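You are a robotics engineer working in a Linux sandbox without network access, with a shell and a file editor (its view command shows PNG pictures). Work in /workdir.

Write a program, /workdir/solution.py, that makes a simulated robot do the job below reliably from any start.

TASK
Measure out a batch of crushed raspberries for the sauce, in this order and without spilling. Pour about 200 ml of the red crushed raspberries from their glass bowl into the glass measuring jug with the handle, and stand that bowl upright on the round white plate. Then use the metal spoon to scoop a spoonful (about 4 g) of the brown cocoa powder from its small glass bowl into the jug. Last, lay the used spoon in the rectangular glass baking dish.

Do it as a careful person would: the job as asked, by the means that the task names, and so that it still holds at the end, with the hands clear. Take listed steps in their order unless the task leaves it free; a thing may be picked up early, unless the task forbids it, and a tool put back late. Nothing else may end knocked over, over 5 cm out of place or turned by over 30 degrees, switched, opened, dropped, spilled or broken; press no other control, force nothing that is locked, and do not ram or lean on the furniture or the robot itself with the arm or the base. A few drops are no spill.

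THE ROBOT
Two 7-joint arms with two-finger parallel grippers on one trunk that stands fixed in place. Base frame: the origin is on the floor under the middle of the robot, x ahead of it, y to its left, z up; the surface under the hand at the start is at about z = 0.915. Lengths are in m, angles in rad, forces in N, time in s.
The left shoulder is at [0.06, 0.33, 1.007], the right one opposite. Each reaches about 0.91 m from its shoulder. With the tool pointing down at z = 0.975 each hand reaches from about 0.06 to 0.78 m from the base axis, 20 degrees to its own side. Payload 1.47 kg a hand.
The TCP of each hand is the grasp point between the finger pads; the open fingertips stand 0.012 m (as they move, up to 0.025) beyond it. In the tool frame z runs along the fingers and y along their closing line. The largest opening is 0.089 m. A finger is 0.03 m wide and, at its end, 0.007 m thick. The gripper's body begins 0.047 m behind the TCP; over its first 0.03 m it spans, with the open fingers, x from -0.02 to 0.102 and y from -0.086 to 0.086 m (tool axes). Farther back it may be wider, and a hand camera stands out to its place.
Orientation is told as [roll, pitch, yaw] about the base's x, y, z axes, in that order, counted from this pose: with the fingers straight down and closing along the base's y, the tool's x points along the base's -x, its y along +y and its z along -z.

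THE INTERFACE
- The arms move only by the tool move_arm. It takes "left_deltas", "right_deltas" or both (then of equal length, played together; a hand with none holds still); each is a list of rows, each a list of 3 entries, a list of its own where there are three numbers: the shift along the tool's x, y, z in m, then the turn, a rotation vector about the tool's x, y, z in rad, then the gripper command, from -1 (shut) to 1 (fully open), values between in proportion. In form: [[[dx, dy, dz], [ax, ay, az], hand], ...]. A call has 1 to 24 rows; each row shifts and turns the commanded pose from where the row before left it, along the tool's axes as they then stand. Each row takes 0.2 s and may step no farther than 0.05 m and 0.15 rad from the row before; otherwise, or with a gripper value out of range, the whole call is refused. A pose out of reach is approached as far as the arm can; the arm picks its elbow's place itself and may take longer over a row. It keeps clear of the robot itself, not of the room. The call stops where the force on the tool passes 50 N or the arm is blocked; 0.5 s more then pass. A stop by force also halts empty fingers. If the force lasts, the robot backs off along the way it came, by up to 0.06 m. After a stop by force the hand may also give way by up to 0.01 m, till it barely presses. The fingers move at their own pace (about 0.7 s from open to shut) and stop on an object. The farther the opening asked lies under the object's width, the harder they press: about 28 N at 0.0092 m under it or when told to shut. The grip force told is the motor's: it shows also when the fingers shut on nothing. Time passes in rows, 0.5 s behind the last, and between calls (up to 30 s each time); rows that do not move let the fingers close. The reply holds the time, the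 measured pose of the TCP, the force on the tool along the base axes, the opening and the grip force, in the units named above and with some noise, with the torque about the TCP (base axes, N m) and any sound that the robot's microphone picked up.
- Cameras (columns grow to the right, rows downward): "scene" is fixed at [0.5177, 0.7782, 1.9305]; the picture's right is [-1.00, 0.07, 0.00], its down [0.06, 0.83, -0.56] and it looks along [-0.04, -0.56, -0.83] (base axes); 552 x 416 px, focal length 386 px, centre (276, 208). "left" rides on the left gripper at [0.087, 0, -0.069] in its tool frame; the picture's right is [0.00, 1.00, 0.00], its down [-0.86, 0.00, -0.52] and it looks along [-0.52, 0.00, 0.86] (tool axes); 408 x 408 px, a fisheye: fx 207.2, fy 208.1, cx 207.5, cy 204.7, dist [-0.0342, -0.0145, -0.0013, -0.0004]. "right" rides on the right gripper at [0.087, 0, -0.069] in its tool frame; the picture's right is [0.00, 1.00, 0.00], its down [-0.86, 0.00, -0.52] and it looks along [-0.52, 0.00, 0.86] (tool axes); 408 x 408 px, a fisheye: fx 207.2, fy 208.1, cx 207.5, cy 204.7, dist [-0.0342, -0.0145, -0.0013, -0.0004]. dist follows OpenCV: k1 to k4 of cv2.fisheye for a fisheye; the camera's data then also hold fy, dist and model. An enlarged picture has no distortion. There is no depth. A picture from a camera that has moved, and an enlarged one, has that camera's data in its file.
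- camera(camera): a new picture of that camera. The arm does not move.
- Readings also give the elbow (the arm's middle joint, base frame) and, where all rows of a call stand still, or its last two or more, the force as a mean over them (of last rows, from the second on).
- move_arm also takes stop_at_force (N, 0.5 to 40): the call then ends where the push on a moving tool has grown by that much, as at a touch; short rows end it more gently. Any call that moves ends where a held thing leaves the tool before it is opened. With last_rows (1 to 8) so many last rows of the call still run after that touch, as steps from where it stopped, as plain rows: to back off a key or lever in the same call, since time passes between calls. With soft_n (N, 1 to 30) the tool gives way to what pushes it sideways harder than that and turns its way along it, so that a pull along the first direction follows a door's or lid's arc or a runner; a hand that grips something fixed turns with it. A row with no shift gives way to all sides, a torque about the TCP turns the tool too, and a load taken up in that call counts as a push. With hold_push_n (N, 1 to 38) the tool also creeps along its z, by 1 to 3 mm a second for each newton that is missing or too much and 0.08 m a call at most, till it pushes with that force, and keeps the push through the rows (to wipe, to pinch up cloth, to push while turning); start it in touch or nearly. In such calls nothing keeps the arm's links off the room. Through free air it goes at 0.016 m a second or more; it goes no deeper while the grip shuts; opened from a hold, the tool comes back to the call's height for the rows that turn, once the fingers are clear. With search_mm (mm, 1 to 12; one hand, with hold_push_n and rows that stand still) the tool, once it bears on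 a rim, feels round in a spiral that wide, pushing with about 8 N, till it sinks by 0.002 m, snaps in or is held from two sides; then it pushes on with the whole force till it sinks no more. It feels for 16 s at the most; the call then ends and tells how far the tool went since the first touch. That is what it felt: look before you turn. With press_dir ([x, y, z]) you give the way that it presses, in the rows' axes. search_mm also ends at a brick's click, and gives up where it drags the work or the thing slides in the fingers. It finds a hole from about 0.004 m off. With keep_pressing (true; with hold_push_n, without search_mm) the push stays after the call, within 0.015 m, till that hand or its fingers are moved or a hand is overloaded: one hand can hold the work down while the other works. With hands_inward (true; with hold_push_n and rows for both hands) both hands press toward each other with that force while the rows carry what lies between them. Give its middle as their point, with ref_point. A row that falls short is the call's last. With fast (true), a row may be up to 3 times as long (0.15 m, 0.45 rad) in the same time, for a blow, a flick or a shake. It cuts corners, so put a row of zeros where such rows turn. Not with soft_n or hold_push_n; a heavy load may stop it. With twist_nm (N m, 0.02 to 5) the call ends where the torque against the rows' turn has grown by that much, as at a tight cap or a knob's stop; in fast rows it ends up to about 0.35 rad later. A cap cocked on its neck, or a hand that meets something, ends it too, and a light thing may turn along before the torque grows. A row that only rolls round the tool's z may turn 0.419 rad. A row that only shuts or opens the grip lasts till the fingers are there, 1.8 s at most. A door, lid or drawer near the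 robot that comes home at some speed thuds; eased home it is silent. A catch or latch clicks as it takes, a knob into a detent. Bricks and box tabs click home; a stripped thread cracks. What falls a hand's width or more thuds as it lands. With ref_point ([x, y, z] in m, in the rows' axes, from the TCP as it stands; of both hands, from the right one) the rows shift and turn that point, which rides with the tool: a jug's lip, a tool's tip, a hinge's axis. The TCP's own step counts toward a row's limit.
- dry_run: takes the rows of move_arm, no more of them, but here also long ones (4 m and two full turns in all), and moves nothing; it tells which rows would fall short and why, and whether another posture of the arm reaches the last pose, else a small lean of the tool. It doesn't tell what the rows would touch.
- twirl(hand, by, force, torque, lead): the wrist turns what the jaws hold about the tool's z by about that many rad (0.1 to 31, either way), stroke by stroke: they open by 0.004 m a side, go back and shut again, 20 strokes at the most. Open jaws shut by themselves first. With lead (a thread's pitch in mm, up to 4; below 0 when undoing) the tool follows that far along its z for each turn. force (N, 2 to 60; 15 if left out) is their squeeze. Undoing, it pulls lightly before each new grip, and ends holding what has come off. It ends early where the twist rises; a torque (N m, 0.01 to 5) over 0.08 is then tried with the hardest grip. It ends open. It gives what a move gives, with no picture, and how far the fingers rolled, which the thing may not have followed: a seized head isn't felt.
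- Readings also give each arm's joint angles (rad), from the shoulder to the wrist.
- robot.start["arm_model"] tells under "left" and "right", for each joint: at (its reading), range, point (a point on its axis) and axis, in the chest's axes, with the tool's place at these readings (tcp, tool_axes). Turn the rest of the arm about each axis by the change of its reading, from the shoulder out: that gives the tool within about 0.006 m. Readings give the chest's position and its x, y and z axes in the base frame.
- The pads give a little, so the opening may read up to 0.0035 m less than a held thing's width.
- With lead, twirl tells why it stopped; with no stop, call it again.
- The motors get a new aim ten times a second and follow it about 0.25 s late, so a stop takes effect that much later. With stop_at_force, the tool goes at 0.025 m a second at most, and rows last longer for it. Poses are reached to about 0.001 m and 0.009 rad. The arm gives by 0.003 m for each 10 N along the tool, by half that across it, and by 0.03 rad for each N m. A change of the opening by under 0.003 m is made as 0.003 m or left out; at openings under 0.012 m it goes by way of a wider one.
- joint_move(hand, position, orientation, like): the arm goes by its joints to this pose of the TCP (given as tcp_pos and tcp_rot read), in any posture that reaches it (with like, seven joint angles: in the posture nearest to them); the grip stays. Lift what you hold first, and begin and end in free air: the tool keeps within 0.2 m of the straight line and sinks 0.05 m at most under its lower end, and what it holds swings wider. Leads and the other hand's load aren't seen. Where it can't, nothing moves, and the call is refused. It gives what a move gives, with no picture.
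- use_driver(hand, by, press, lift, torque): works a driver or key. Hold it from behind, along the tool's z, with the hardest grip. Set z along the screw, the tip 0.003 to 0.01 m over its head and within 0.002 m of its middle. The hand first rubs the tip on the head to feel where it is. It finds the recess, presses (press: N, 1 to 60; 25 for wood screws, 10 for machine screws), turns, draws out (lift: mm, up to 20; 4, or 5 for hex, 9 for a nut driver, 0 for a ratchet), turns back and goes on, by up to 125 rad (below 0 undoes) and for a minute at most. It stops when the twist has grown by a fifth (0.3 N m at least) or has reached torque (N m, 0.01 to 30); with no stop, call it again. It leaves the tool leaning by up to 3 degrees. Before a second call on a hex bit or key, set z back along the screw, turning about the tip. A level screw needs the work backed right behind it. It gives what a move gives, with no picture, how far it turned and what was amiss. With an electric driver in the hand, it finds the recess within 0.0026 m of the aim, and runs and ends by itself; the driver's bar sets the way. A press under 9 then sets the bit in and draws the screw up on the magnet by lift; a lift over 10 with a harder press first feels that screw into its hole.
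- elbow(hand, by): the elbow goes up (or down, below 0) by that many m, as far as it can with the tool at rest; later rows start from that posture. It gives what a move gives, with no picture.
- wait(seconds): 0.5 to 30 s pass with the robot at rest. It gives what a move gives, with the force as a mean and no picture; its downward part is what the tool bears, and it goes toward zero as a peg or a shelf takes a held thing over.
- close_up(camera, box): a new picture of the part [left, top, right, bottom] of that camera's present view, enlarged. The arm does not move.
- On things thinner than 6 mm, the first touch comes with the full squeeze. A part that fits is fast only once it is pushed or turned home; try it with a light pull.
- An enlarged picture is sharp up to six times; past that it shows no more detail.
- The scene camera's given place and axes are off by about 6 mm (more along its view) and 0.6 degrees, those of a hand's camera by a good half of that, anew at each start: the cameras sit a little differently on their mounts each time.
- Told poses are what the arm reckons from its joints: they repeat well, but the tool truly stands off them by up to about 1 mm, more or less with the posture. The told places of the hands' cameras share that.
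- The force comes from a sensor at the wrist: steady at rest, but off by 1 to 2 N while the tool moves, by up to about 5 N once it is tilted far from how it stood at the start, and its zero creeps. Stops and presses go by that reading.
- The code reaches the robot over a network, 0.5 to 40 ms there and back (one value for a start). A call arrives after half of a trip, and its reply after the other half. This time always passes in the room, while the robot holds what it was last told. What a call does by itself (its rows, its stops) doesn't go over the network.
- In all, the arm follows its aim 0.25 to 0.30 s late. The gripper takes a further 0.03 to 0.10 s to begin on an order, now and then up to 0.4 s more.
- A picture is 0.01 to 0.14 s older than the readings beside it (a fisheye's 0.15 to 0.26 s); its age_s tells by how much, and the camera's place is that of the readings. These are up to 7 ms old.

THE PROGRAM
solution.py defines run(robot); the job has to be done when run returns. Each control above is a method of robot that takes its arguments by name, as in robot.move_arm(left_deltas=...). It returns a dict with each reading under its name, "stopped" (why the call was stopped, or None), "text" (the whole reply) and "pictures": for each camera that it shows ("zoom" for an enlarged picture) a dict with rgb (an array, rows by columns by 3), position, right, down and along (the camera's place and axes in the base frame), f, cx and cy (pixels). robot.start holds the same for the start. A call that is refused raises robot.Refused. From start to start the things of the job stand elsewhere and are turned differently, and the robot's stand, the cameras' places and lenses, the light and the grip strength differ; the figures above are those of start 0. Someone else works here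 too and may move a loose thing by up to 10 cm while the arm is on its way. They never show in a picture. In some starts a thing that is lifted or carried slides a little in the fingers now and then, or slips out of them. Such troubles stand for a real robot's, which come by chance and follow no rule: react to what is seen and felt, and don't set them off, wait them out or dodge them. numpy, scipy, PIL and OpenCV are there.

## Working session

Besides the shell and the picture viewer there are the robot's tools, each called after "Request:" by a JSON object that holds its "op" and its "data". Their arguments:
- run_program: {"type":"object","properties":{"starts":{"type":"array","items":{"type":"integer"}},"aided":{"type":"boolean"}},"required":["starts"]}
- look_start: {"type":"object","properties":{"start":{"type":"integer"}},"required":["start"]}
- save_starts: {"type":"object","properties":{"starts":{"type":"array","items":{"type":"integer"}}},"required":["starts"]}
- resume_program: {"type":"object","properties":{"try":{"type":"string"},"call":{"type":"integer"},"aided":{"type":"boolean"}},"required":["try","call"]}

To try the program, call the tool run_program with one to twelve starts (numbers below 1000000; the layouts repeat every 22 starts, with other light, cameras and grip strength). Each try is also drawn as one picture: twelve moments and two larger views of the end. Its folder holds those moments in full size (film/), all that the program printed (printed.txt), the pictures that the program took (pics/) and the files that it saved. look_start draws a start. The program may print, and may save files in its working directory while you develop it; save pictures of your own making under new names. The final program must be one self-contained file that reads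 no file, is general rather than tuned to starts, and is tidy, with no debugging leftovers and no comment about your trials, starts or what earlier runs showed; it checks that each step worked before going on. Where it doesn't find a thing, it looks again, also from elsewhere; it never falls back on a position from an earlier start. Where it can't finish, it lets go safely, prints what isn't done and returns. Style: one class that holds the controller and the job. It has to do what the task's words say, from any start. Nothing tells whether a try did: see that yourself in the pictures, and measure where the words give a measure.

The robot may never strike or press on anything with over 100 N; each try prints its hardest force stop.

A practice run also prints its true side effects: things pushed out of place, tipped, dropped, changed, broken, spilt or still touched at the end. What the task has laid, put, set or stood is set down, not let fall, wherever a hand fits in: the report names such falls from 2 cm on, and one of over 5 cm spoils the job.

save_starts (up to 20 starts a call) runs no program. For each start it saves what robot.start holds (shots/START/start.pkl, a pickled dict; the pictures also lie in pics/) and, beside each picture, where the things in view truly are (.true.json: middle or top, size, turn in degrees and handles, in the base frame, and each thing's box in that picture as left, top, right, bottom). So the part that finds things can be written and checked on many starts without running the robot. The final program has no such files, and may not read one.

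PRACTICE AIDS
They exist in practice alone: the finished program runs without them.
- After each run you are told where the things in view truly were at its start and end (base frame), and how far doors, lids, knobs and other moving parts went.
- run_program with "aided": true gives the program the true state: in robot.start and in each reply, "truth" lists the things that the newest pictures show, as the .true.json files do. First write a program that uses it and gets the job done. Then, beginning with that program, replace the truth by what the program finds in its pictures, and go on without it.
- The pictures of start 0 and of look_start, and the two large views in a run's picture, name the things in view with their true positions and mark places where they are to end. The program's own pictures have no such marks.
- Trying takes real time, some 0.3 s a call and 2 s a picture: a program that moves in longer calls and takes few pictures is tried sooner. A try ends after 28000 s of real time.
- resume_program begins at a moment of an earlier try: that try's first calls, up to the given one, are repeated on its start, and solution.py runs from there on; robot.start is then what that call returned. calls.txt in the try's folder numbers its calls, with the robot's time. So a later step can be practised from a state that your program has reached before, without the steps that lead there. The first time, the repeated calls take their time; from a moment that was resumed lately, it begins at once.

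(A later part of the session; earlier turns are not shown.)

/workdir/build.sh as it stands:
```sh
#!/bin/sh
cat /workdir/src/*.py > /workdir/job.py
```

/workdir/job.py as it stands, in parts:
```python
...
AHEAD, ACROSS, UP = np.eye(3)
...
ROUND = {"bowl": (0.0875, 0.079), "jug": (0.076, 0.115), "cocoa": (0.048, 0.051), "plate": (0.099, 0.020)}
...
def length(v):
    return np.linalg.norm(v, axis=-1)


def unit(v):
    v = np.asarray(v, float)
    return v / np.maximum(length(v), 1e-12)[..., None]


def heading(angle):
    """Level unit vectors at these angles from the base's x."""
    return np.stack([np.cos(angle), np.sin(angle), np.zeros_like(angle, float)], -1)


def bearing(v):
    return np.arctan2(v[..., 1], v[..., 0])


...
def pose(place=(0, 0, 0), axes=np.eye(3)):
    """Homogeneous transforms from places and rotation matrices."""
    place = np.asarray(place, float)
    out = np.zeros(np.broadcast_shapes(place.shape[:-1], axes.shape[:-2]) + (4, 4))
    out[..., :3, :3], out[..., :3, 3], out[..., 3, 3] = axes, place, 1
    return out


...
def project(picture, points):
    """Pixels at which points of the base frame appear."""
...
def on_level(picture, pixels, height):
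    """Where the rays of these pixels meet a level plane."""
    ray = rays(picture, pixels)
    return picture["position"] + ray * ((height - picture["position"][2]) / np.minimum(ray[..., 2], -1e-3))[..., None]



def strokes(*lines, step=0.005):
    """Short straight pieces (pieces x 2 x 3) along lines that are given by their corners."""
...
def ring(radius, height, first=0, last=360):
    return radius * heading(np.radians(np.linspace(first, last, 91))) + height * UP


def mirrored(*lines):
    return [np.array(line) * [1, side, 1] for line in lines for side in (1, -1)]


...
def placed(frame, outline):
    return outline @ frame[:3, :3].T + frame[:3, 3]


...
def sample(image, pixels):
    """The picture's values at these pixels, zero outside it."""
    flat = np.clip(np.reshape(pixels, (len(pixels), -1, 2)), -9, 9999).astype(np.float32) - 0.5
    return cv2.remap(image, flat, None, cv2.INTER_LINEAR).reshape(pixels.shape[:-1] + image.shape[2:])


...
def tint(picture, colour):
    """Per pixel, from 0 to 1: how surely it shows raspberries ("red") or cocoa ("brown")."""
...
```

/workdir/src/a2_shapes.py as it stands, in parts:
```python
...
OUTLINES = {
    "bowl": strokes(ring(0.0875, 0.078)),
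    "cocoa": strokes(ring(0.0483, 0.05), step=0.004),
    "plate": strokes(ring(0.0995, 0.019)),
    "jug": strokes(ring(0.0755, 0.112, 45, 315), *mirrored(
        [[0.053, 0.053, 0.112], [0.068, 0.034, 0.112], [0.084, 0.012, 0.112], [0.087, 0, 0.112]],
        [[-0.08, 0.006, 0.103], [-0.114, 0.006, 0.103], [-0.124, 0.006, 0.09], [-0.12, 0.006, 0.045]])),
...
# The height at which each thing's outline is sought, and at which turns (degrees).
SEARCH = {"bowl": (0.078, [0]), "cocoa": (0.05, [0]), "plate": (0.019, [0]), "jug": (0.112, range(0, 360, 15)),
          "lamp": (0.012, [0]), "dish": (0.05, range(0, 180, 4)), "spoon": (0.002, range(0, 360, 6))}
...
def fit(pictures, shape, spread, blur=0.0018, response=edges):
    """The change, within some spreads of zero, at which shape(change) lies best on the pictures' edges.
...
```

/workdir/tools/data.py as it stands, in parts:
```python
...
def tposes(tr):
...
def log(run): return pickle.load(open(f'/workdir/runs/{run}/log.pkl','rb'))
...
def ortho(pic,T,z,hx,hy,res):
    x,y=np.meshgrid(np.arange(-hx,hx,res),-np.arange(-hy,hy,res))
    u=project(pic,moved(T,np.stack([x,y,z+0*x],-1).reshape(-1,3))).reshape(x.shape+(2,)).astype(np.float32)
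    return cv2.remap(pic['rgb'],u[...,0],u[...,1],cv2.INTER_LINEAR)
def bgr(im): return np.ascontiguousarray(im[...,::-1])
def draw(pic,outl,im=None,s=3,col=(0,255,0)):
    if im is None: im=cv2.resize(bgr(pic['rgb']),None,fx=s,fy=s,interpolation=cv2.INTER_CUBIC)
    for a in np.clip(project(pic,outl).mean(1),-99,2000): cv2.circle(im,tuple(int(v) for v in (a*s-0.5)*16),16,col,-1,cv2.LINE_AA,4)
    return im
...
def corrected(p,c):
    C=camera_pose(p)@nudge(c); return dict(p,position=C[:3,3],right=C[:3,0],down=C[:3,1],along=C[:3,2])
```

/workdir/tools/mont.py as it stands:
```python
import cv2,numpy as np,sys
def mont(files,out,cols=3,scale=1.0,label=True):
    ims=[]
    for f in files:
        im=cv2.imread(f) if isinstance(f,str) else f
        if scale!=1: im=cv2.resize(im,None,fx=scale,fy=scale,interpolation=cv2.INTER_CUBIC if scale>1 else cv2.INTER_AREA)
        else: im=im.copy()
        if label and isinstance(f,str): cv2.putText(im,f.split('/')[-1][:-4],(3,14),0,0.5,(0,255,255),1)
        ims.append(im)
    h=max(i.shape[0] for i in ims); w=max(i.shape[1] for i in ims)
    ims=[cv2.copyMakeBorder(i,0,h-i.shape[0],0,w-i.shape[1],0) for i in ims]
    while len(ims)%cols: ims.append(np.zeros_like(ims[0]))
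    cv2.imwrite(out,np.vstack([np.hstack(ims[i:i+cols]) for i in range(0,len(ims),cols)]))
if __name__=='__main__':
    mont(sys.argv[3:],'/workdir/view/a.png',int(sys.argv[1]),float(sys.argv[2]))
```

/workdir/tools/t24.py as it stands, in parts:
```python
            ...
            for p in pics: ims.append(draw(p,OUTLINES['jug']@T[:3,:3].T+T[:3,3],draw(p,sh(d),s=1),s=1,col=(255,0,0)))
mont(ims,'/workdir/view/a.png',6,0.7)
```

View /workdir/runs/027_start198/film.png

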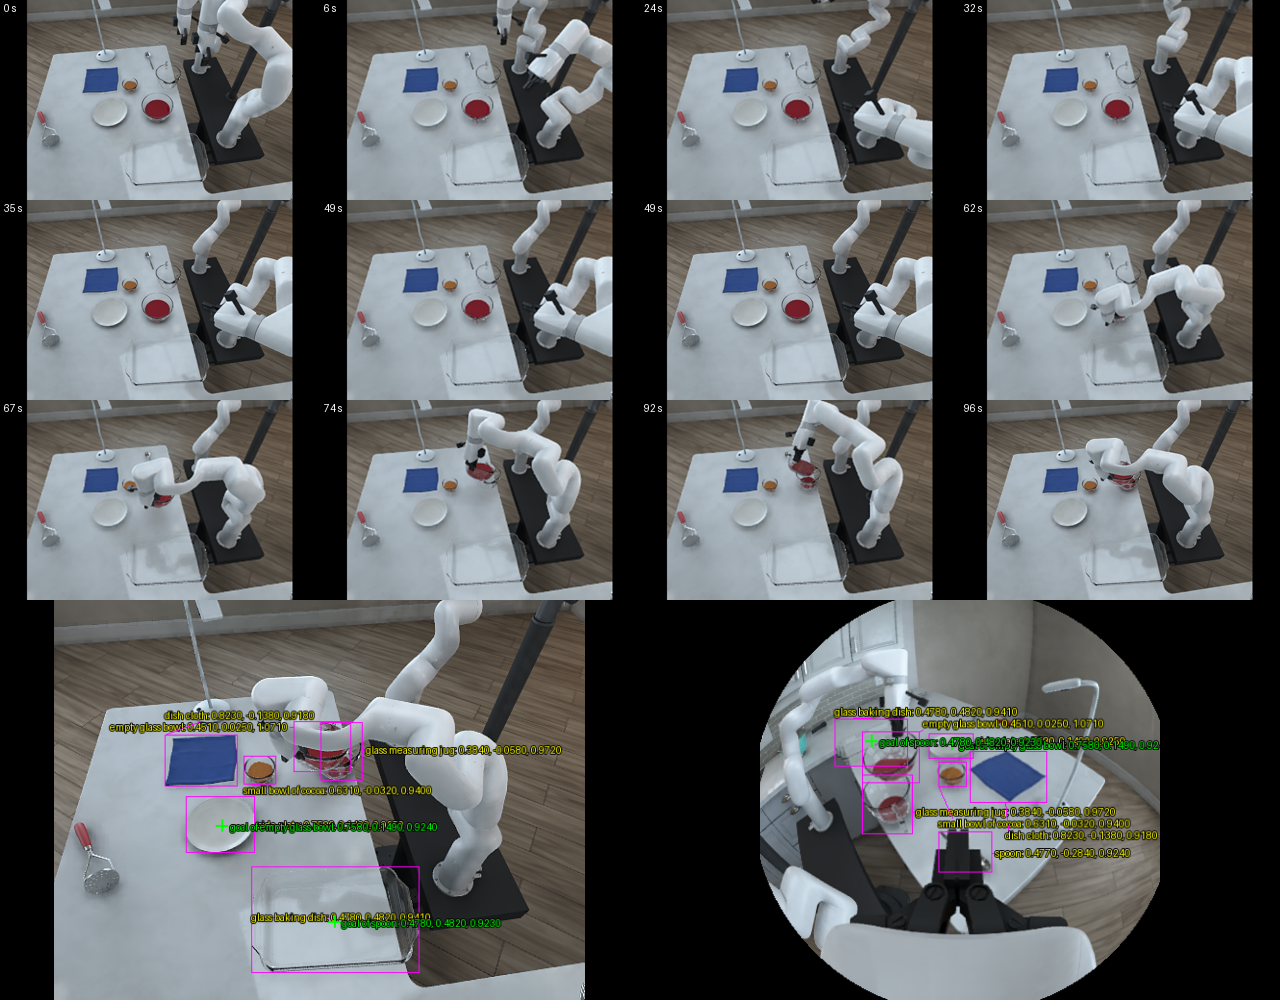

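```bash
cd /workdir/tools; cat > t25.py <<'EOF'
from data import *
ims=[]
for n in (199,202,200):
    for e in log(f'027_start{n}'):
        if e['tag']=='N':
            p=dict(e['pic']); T=tposes(e['truth'])['jug']
            d,s=fit([p],lambda d:placed(pose([*d,0])@T,OUTLINES['jug']),[.004,.004],blur=0.0006); p['position']=np.array(p['position'])-[*d,0]
            im=bgr(ortho(p,T,0.113,0.13,0.1,0.0004))
            for q in OUTLINES['jug'].mean(1):
                if q[2]>0.11: cv2.circle(im,(int((q[0]+0.13)/0.0004),int((0.1-q[1])/0.0004)),1,(0,255,0),-1)
            cv2.putText(im,f"{n} {(d*1000).round(1)}",(3,16),0,0.6,(0,255,255),2); ims.append(im)
mont(ims,'/workdir/view/a.png',4,0.8)
EOF
python t25.py
```

```text
(no output)
```

View /workdir/view/a.png

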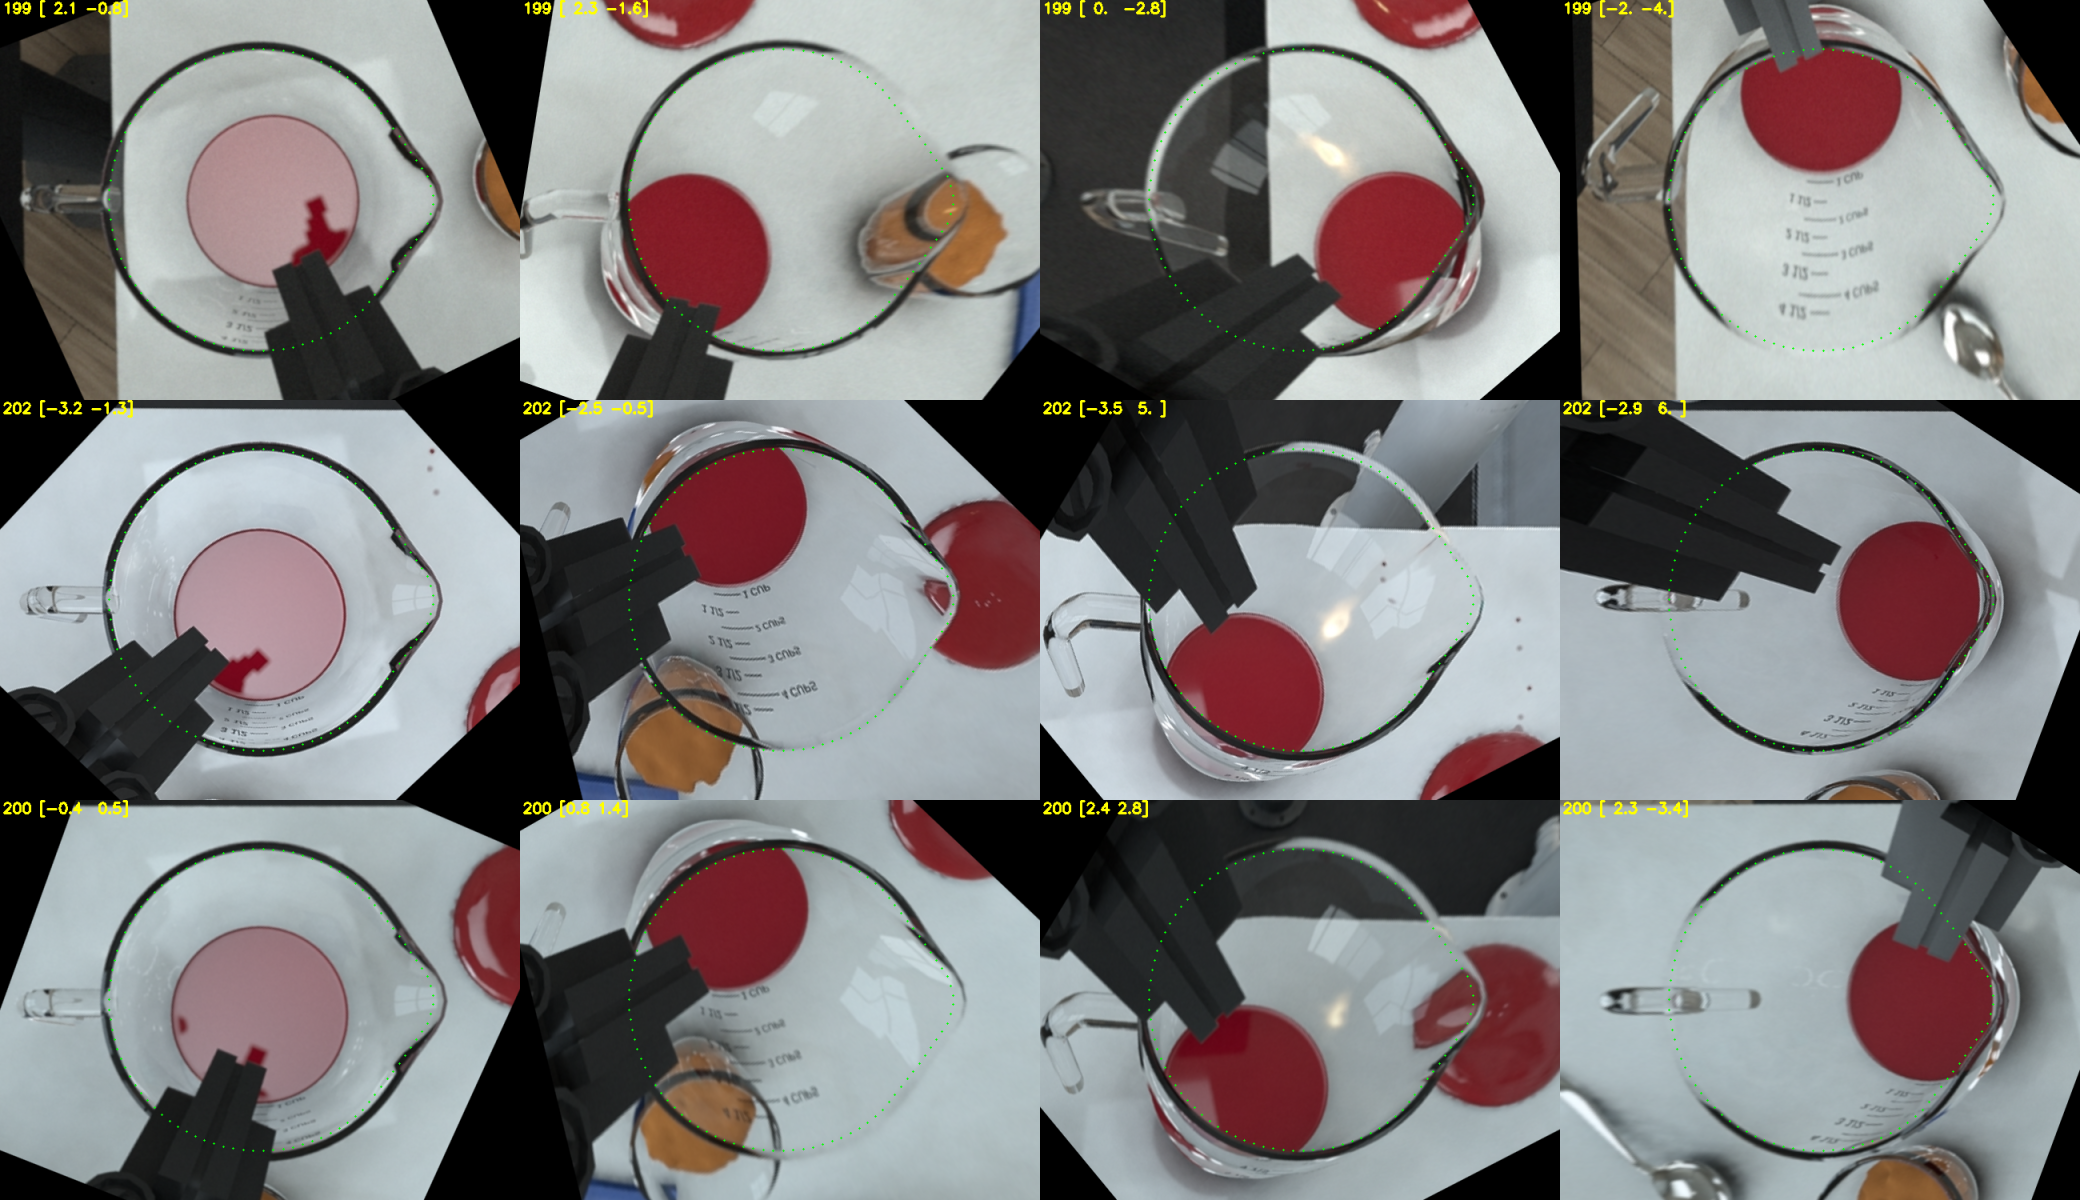

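```bash
cd /workdir/tools; cat > t26.py <<'EOF'
from data import *
V={199:216,200:231,201:186,202:214,203:233,204:199,205:213,206:238}
def rim(r,z): return strokes(ring(r,z,45,315),*mirrored([[r*.7071,r*.7071,z],[0.069,0.035,z],[0.086,0.012,z],[0.089,0,z]]))
def resp(p,pix,nr):
    P=on_level(p,pix,p['T'][2,3]+0.112); open_=length(P[...,:2]-p['T'][:2,3])<0.071
    k=max(1,0.0007*p['f']/length(p['position']-p['T'][:3,3]))
    return np.abs(sample(tint(p,'red'),pix-k*nr)-sample(tint(p,'red'),pix+k*nr))*2*open_
for n in V:
    L=[e for e in log(f'027_start{n}') if e['tag']=='N']; T=tposes(L[0]['truth'])['jug']; pics=[]
    for e in L:
        p=dict(e['pic']); p['T']=T; p['position']=np.array(p['position'])
        d,s=fit([p],lambda d:placed(pose([*d,0])@T,rim(0.077,0.113)),[.004,.004],blur=0.002); p['position']=p['position']-[*d,0]; pics.append(p)
    d,s=fit(pics,lambda d:placed(T,rim(0.077+d[0],0.113+d[1])),[.002,.002],blur=0.002); o=f'{n} {V[n]} rim {((d+[.077,.113])*1000).round(1)}'
    sh=lambda d:placed(T,strokes(ring(1,0),step=0.05)*(0.055+d[1])+[d[2],d[3],0.033+d[0]])
    d,s=fit(pics,sh,[.004,.003,.002,.002],blur=0.0005,response=resp)
    print(o,'z r cx cy',((d+[.033,.055,0,0])*1000).round(1),s.round(2))
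EOF
python t26.py
```

```text
199 216 rim [ 77.3 113.4] z r cx cy [32.2 57.9 -0.4 -0.1] [0.37 0.67 0.63 0.69]
200 231 rim [ 77.8 113.9] z r cx cy [31.5 59.2 -0.4  0.1] [0.42 0.58 0.59 0.67]
201 186 rim [ 76.1 113.2] z r cx cy [30.6 56.  -0.2 -0.4] [0.61 0.6  0.75 0.65]
202 214 rim [ 76.7 113.2] z r cx cy [32.9 57.1 -0.  -0.3] [0.91 0.58 0.54 0.8 ]
203 233 rim [ 75.5 109.8] z r cx cy [22.5 58.  -2.6 -5.5] [0.78 0.04 0.68]
204 199 rim [ 75.2 112.3] z r cx cy [34.7 54.5  0.1 -0.6] [0.74 0.45 0.78]
205 213 rim [ 75.3 112.2] z r cx cy [33.7 56.1  0.2 -0.2] [0.77 0.67 0.74]
206 238 rim [ 75.8 112.5] z r cx cy [34.7 57.5 -0.3  0.3] [0.29 0.66 0.81]
```

```bash
cd /workdir && python - <<'EOF'
p='src/a2_shapes.py'; s=open(p).read()
s=s.replace('''strokes(ring(0.0755, 0.112, 45, 315), *mirrored(
        [[0.053, 0.053, 0.112], [0.068, 0.034, 0.112], [0.084, 0.012, 0.112], [0.087, 0, 0.112]],''','''strokes(ring(0.0765, 0.113, 45, 315), *mirrored(
        [[0.054, 0.054, 0.113], [0.069, 0.035, 0.113], [0.086, 0.012, 0.113], [0.0885, 0, 0.113]],''').replace('"jug": (0.112, range','"jug": (0.113, range')
open(p,'w').write(s)
EOF
./build.sh; cd tools; cat > t27.py <<'EOF'
from data import *
V={199:216,200:231,201:186,202:214,203:233,204:199,205:213,206:238}
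FILL={'bowl':(0.0313,0.0733,0.55,350),'jug':(0.0325,0.057,0.36,215)}
def surface(name,p,T,blur=0.002,scale=0):
    z0,r0,k,V0=FILL[name]; rr,hh=ROUND[name]
    rim=OUTLINES[name][OUTLINES[name][:,0,2]>hh-0.004]
    al=unit(T[:3,3]-p['position'])
    d,s0=fit([p],lambda d:placed(pose(np.r_[d[:2],0]+al*d[2])@T,rim),[.004,.004,scale],blur=blur); T=pose(np.r_[d[:2],0]+al*d[2])@T
    def resp(p,pix,nr):
        P=on_level(p,pix,T[2,3]+hh); open_=length(P[...,:2]-T[:2,3])<rr-0.006
        k=max(1,0.0007*p['f']/length(p['position']-T[:3,3]))
        return np.maximum(sample(tint(p,'red'),pix-k*nr)-sample(tint(p,'red'),pix+k*nr),0)*2*open_
    sh=lambda d:placed(T,strokes(ring(1,0),step=0.05)*(r0+k*d[0])+(z0+d[0])*UP)
    d,s=fit([p],sh,[.006],blur=0.0007,response=resp)
    return V0+d[0]*np.pi*(r0+k*d[0]/2)**2*1e6,s[0],s0[0],T,sh(d),rim
if __name__=='__main__':
  ims=[]
  for n in V:
    o=f'{n} {V[n]}:'
    for e in log(f'027_start{n}'):
        if e['tag'][:2] in('L5','Le','N'):
            p=dict(e['pic']); p['position']=np.array(p['position']); T=tposes(e['truth'])['jug']
            v,s,s0,T2,sh,rim=surface('jug',p,T); el=np.degrees(np.arcsin(unit(p['position']-T[:3,3])[2]))
            o+=f" | {e['tag'][:2]}{e['cam'][0]} {el:.0f}° {v-V[n]:+.0f} ({s:.2f} {s0:.2f})"
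            if e['tag'][:2]=='L5': ims.append(draw(p,placed(T2,rim),draw(p,sh,s=1),s=1,col=(255,0,0)))
    print(o)
  mont(ims,'/workdir/view/a.png',6,0.7)
EOF
python t27.py
```

```text
199 216: | L5r 54° +1 (0.03 0.67) | L5s 51° -109 (0.09 0.25) | Ler 54° -1 (0.00 0.83) | Les 51° -71 (0.02 0.42) | Nr 85° -23 (0.20 0.72) | Nr 60° -1 (0.00 0.64) | Nr 60° -1 (0.00 0.63) | Nr 60° -1 (0.00 0.64)
200 231: | L5r 51° -15 (0.00 0.74) | L5s 39° -16 (0.00 0.46) | Ler 51° -16 (0.00 0.78) | Les 39° -16 (0.00 0.70) | Nr 86° -25 (0.23 0.66) | Nr 60° -16 (0.00 0.54) | Nr 60° -16 (0.00 0.54) | Nr 60° -56 (0.01 0.59)
201 186: | L5r 48° +29 (0.00 0.75) | L5s 42° +8 (0.01 0.55) | Ler 48° +29 (0.00 0.82) | Les 42° +29 (0.00 0.74) | Nr 85° -34 (0.41 0.69) | Nr 59° +29 (0.00 0.60) | Nr 59° +29 (0.00 0.58) | Nr 61° +29 (0.00 0.60)
202 214: | L5r 40° +1 (0.00 0.79) | L5s 51° -4 (0.03 0.51) | Ler 40° +1 (0.00 0.83) | Les 51° +1 (0.00 0.80) | Nr 86° -25 (0.58 0.67) | Nr 60° -20 (0.00 0.58) | Nr 60° +1 (0.00 0.55) | Nr 60° +1 (0.00 0.61)
203 233: | L5l 35° -18 (0.00 0.42) | L5s 58° -0 (0.18 0.52) | Lel 35° -18 (0.00 0.62) | Les 58° -3 (0.04 0.79) | Nl 86° +4 (0.14 0.41) | Nl 60° -18 (0.00 0.41) | Nl 59° -18 (0.00 0.45)
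204 199: | L5l 36° +16 (0.00 0.46) | L5s 44° +16 (0.00 0.62) | Lel 36° +16 (0.00 0.65) | Les 44° +16 (0.00 0.17) | Nl 86° -45 (0.38 0.61) | Nl 60° +16 (0.00 0.58) | Nl 59° +16 (0.00 0.59)
205 213: | L5l 34° +2 (0.00 0.44) | L5s 53° -13 (0.02 0.59) | Lel 34° +2 (0.00 0.62) | Les 53° +2 (0.00 0.80) | Nl 86° -47 (0.33 0.60) | Nl 59° +2 (0.00 0.63) | Nl 61° +2 (0.00 0.63)
206 238: | L5l 32° -23 (0.00 0.53) | L5s 38° -2 (0.01 0.52) | Lel 32° -23 (0.00 0.73) | Les 38° -23 (0.00 0.65) | Nl 85° -38 (0.10 0.67) | Nl 60° -68 (0.02 0.64) | Nl 60° -23 (0.00 0.66)
```

View /workdir/view/a.png

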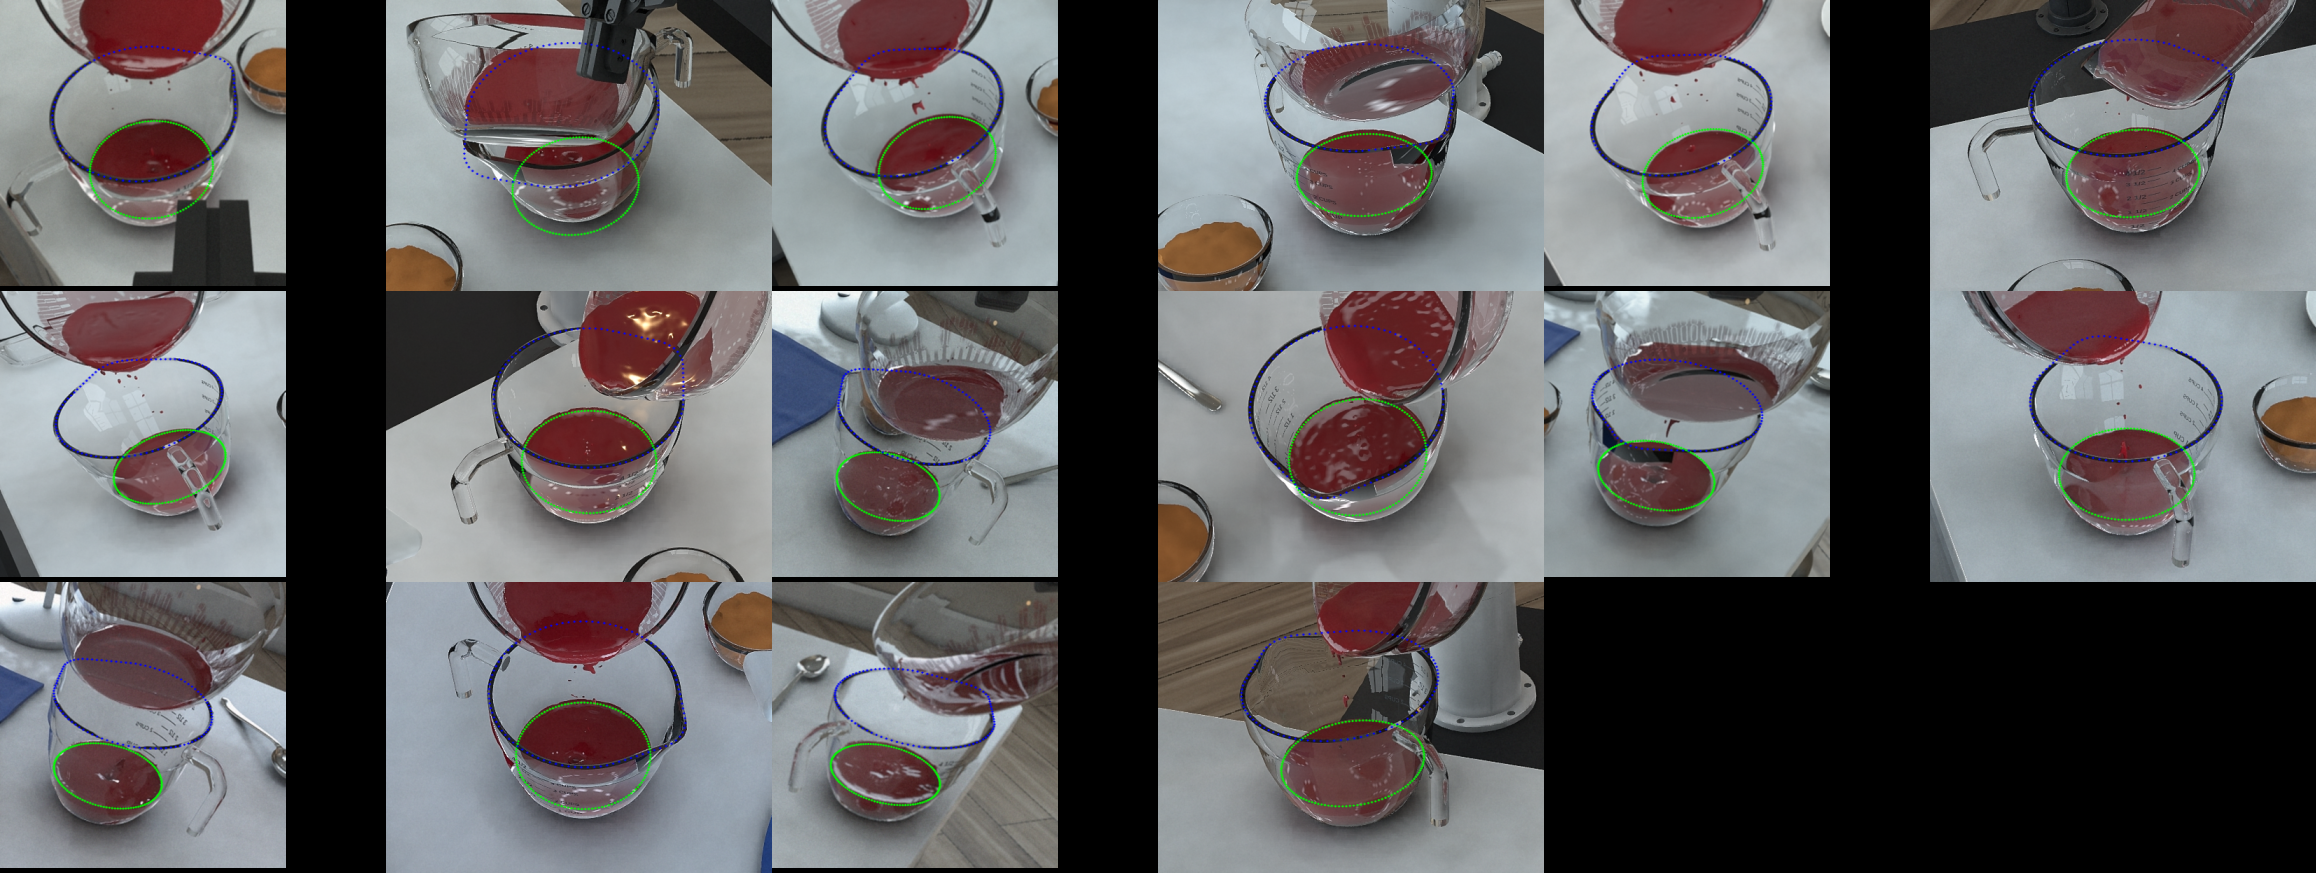

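```bash
cd /workdir/tools; cat > t27.py <<'EOF'
from data import *
V={199:216,200:231,201:186,202:214,203:233,204:199,205:213,206:238}
FILL={'bowl':(0.0313,0.0733,0.55,350),'jug':(0.0325,0.057,0.36,215)}
def surface(name,p,T,blur=0.002,scale=0,arc=55):
    z0,r0,k,V0=FILL[name]; rr,hh=ROUND[name]
    rim=OUTLINES[name][OUTLINES[name][:,0,2]>hh-0.004]
    al=unit(T[:3,3]-p['position'])
    d,s0=fit([p],lambda d:placed(pose(np.r_[d[:2],0]+al*d[2])@T,rim),[.003,.003,scale],blur=blur); T=pose(np.r_[d[:2],0]+al*d[2])@T
    rise=np.arange(-0.025,0.025,0.0002)[:,None,None]
    P=T[:3,3]+(r0+k*rise)*heading(bearing(al)+np.radians(np.linspace(-arc,arc,41)))+(z0+rise)*UP
    red=sample(tint(p,'red'),project(p,P))
    step=-ndimage.gaussian_filter1d(red,4,axis=0,order=1)*10
    prof=step.mean(1); i=prof.argmax(); dz=rise[i,0,0]
    return V0+dz*np.pi*(r0+k*dz/2)**2*1e6,prof[i],s0[0],T,np.stack([P[i,:-1],P[i,1:]],1),rim
if __name__=='__main__':
  ims=[]
  for n in V:
    o=f'{n} {V[n]}:'
    for e in log(f'027_start{n}'):
        if e['tag'][:2] in('L4','L5','Le','N'):
            p=dict(e['pic']); p['position']=np.array(p['position']); T=tposes(e['truth'])['jug']
            v,s,s0,T2,sh,rim=surface('jug',p,T); el=np.degrees(np.arcsin(unit(p['position']-T[:3,3])[2]))
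            o+=f" |{e['tag'][:2]}{e['cam'][0]} {el:.0f}° {v-V[n]:+.0f} ({s*10:.0f},{s0*10:.0f})"
            if e['tag'][:2]=='L5': ims.append(draw(p,placed(T2,rim),draw(p,sh,s=1),s=1,col=(255,0,0)))
    print(o)
  mont(ims,'/workdir/view/a.png',6,0.7)
EOF
python t27.py
```

```text
199 216: |L4r 54° -64 (7,7) |L4s 51° +219 (1,3) |L5r 54° +18 (7,7) |L5s 51° -175 (2,2) |Ler 54° +3 (7,8) |Les 51° +179 (6,4) |Nr 85° +5 (1,7) |Nr 60° +9 (8,6) |Nr 60° -1 (6,6) |Nr 60° +5 (7,6)
200 231: |L4r 51° -77 (7,8) |L4s 39° -73 (5,3) |L5r 51° +17 (8,7) |L5s 39° +22 (7,5) |Ler 51° +0 (7,8) |Les 39° +9 (7,7) |Nr 86° +0 (3,7) |Nr 60° -6 (7,5) |Nr 60° +3 (6,5) |Nr 60° -8 (7,6)
201 186: |L4r 48° -81 (8,8) |L4s 42° -65 (6,6) |L5r 48° +1 (8,7) |L5s 42° +25 (7,6) |Ler 48° +1 (8,8) |Les 42° +11 (7,7) |Nr 85° -7 (4,7) |Nr 59° +5 (8,6) |Nr 59° +3 (7,6) |Nr 61° +9 (7,6)
202 214: |L4r 40° -77 (5,8) |L4s 51° -65 (9,5) |L5r 40° +15 (7,8) |L5s 51° +26 (8,5) |Ler 40° +7 (7,8) |Les 51° +13 (8,8) |Nr 86° +11 (5,7) |Nr 60° -7 (7,6) |Nr 60° -1 (6,6) |Nr 60° +3 (8,6)
203 233: |L4l 35° -90 (6,4) |L4s 58° -64 (4,5) |L5l 35° +1 (5,4) |L5s 58° +28 (5,5) |Lel 35° +5 (5,6) |Les 58° -20 (4,8) |Nl 86° +41 (1,4) |Nl 60° -18 (8,4) |Nl 59° -46 (4,4)
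204 199: |L4l 36° -65 (2,4) |L4s 44° -65 (7,6) |L5l 36° +4 (6,5) |L5s 44° +4 (7,6) |Lel 36° +12 (6,6) |Les 44° -187 (1,2) |Nl 86° -8 (2,6) |Nl 60° +20 (7,6) |Nl 59° +4 (8,6)
205 213: |L4l 34° -66 (6,6) |L4s 53° -68 (9,6) |L5l 34° +16 (7,4) |L5s 53° +14 (8,6) |Lel 34° +21 (9,6) |Les 53° +12 (8,8) |Nl 86° -20 (3,6) |Nl 59° +8 (8,6) |Nl 61° -0 (8,6)
206 238: |L4l 32° -71 (6,5) |L4s 38° -65 (4,5) |L5l 32° -0 (7,5) |L5s 38° +10 (6,5) |Lel 32° +2 (8,7) |Les 38° +6 (7,7) |Nl 85° -4 (1,7) |Nl 60° -0 (8,6) |Nl 60° -7 (8,7)
```

```bash
cd /workdir/tools; cat > t28.py <<'EOF'
from t27 import *
for n in [198]+list(V):
    o=f'{n}:'
    for e in log(f'027_start{n}'):
        if e['tag']=='ex_bowl':
            p=dict(e['pic']); p['position']=np.array(p['position']); T=tposes(e['truth'])['bowl']
            v,s,s0,T2,sh,rim=surface('bowl',p,T,blur=0.0015); el=np.degrees(np.arcsin(unit(p['position']-T[:3,3])[2]))
            o+=f" |{e['cam'][0]}{e['kind'][0]} {el:.0f}° {v-350:+.0f} ({s*10:.0f},{s0*10:.0f})"
    print(o)
Z=np.array([4,8,14,22,31.3,45,60,78]); R=np.array([45,56,63,69,73.3,78,82,85.5])
x,z=np.meshgrid(np.arange(-86,86,0.5),np.arange(4.25,78,0.5)); w=2*np.sqrt(np.maximum(np.interp(z,Z,R)**2-x**2,0))*0.25/1000
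print(w[z<31.3].sum())
for h0 in (0,1,2,3):
    print(h0,[round(w[(z-78)*np.cos(a)-(x-85.5)*np.sin(a)<h0].sum()) for a in np.radians([30,36,40,44,47,52,55,58,65,75])])
EOF
python t28.py
```

```text
198: |lz 55° -23 (8,9) |rz 36° -23 (9,7) |sz 56° -20 (8,10) |ll 54° -3 (8,8) |rz 36° -43 (7,7) |sz 56° -347 (0,2) |ll 52° -0 (8,8) |rz 36° -40 (7,8) |sz 56° -347 (0,2)
199: |lz 48° -17 (9,9) |rz 41° +7 (9,8) |sz 58° +73 (6,6) |ll 53° -30 (7,7) |rz 41° +7 (7,8) |sz 58° -17 (7,9) |ll 51° -20 (8,7) |rz 41° +14 (7,8) |sz 58° +262 (2,3)
200: |lz 53° -20 (8,9) |rz 40° +10 (8,8) |sz 41° +7 (8,7) |ll 53° +70 (6,7) |rz 40° +99 (7,7) |sz 41° +139 (3,5) |ll 50° +38 (7,7) |rz 40° +14 (7,7) |sz 41° +38 (1,6)
201: |lz 54° -20 (8,9) |rz 37° +7 (8,7) |sz 41° +162 (8,5) |ll 53° -66 (6,6) |rz 37° +3 (7,8) |sz 41° +151 (6,5) |ll 51° -69 (5,5) |rz 37° +10 (7,8) |sz 41° +143 (4,6)
202: |lz 65° -23 (4,8) |rz 32° +14 (8,8) |sz 48° -3 (8,9) |ll 53° +14 (8,6) |rz 32° +14 (7,9) |sz 48° -0 (7,9) |ll 52° +24 (8,5) |rz 32° +10 (7,9) |sz 48° -3 (8,9)
203: |lz 47° -20 (9,8) |rz 43° +17 (8,8) |sz 55° +14 (8,9) |lz 49° -30 (6,7) |rr 53° -7 (8,6) |sz 55° +17 (8,10) |lz 49° +20 (6,6) |rr 50° -37 (8,6) |sz 55° +24 (7,9)
204: |lz 46° -3 (9,9) |rz 40° +7 (8,7) |sz 37° +10 (9,7) |lz 45° +3 (3,5) |rr 54° -33 (7,6) |sz 37° +14 (8,8) |lz 45° -0 (2,5) |rr 51° -33 (8,7) |sz 37° +17 (8,7)
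205: |lz 51° -10 (8,9) |rz 41° +3 (8,9) |sz 44° +3 (9,8) |lz 51° +70 (6,7) |rr 54° +48 (3,4) |sz 44° -0 (8,9) |lz 51° +70 (7,6) |rr 51° +117 (7,4) |sz 44° -0 (7,8)
206: |lz 46° -13 (9,8) |rz 40° +7 (9,8) |sz 44° -13 (9,8) |lz 45° -13 (6,6) |rr 54° +7 (8,6) |sz 44° -20 (8,9) |lz 45° -13 (5,7) |rr 52° +17 (8,6) |sz 44° -20 (8,9)
359.8675322985011
0 [399, 277, 215, 164, 133, 89, 68, 50, 19, 1]
1 [417, 292, 228, 176, 143, 98, 76, 57, 24, 2]
2 [435, 307, 241, 187, 153, 107, 84, 64, 29, 4]
3 [453, 323, 255, 199, 164, 116, 92, 72, 35, 7]
```

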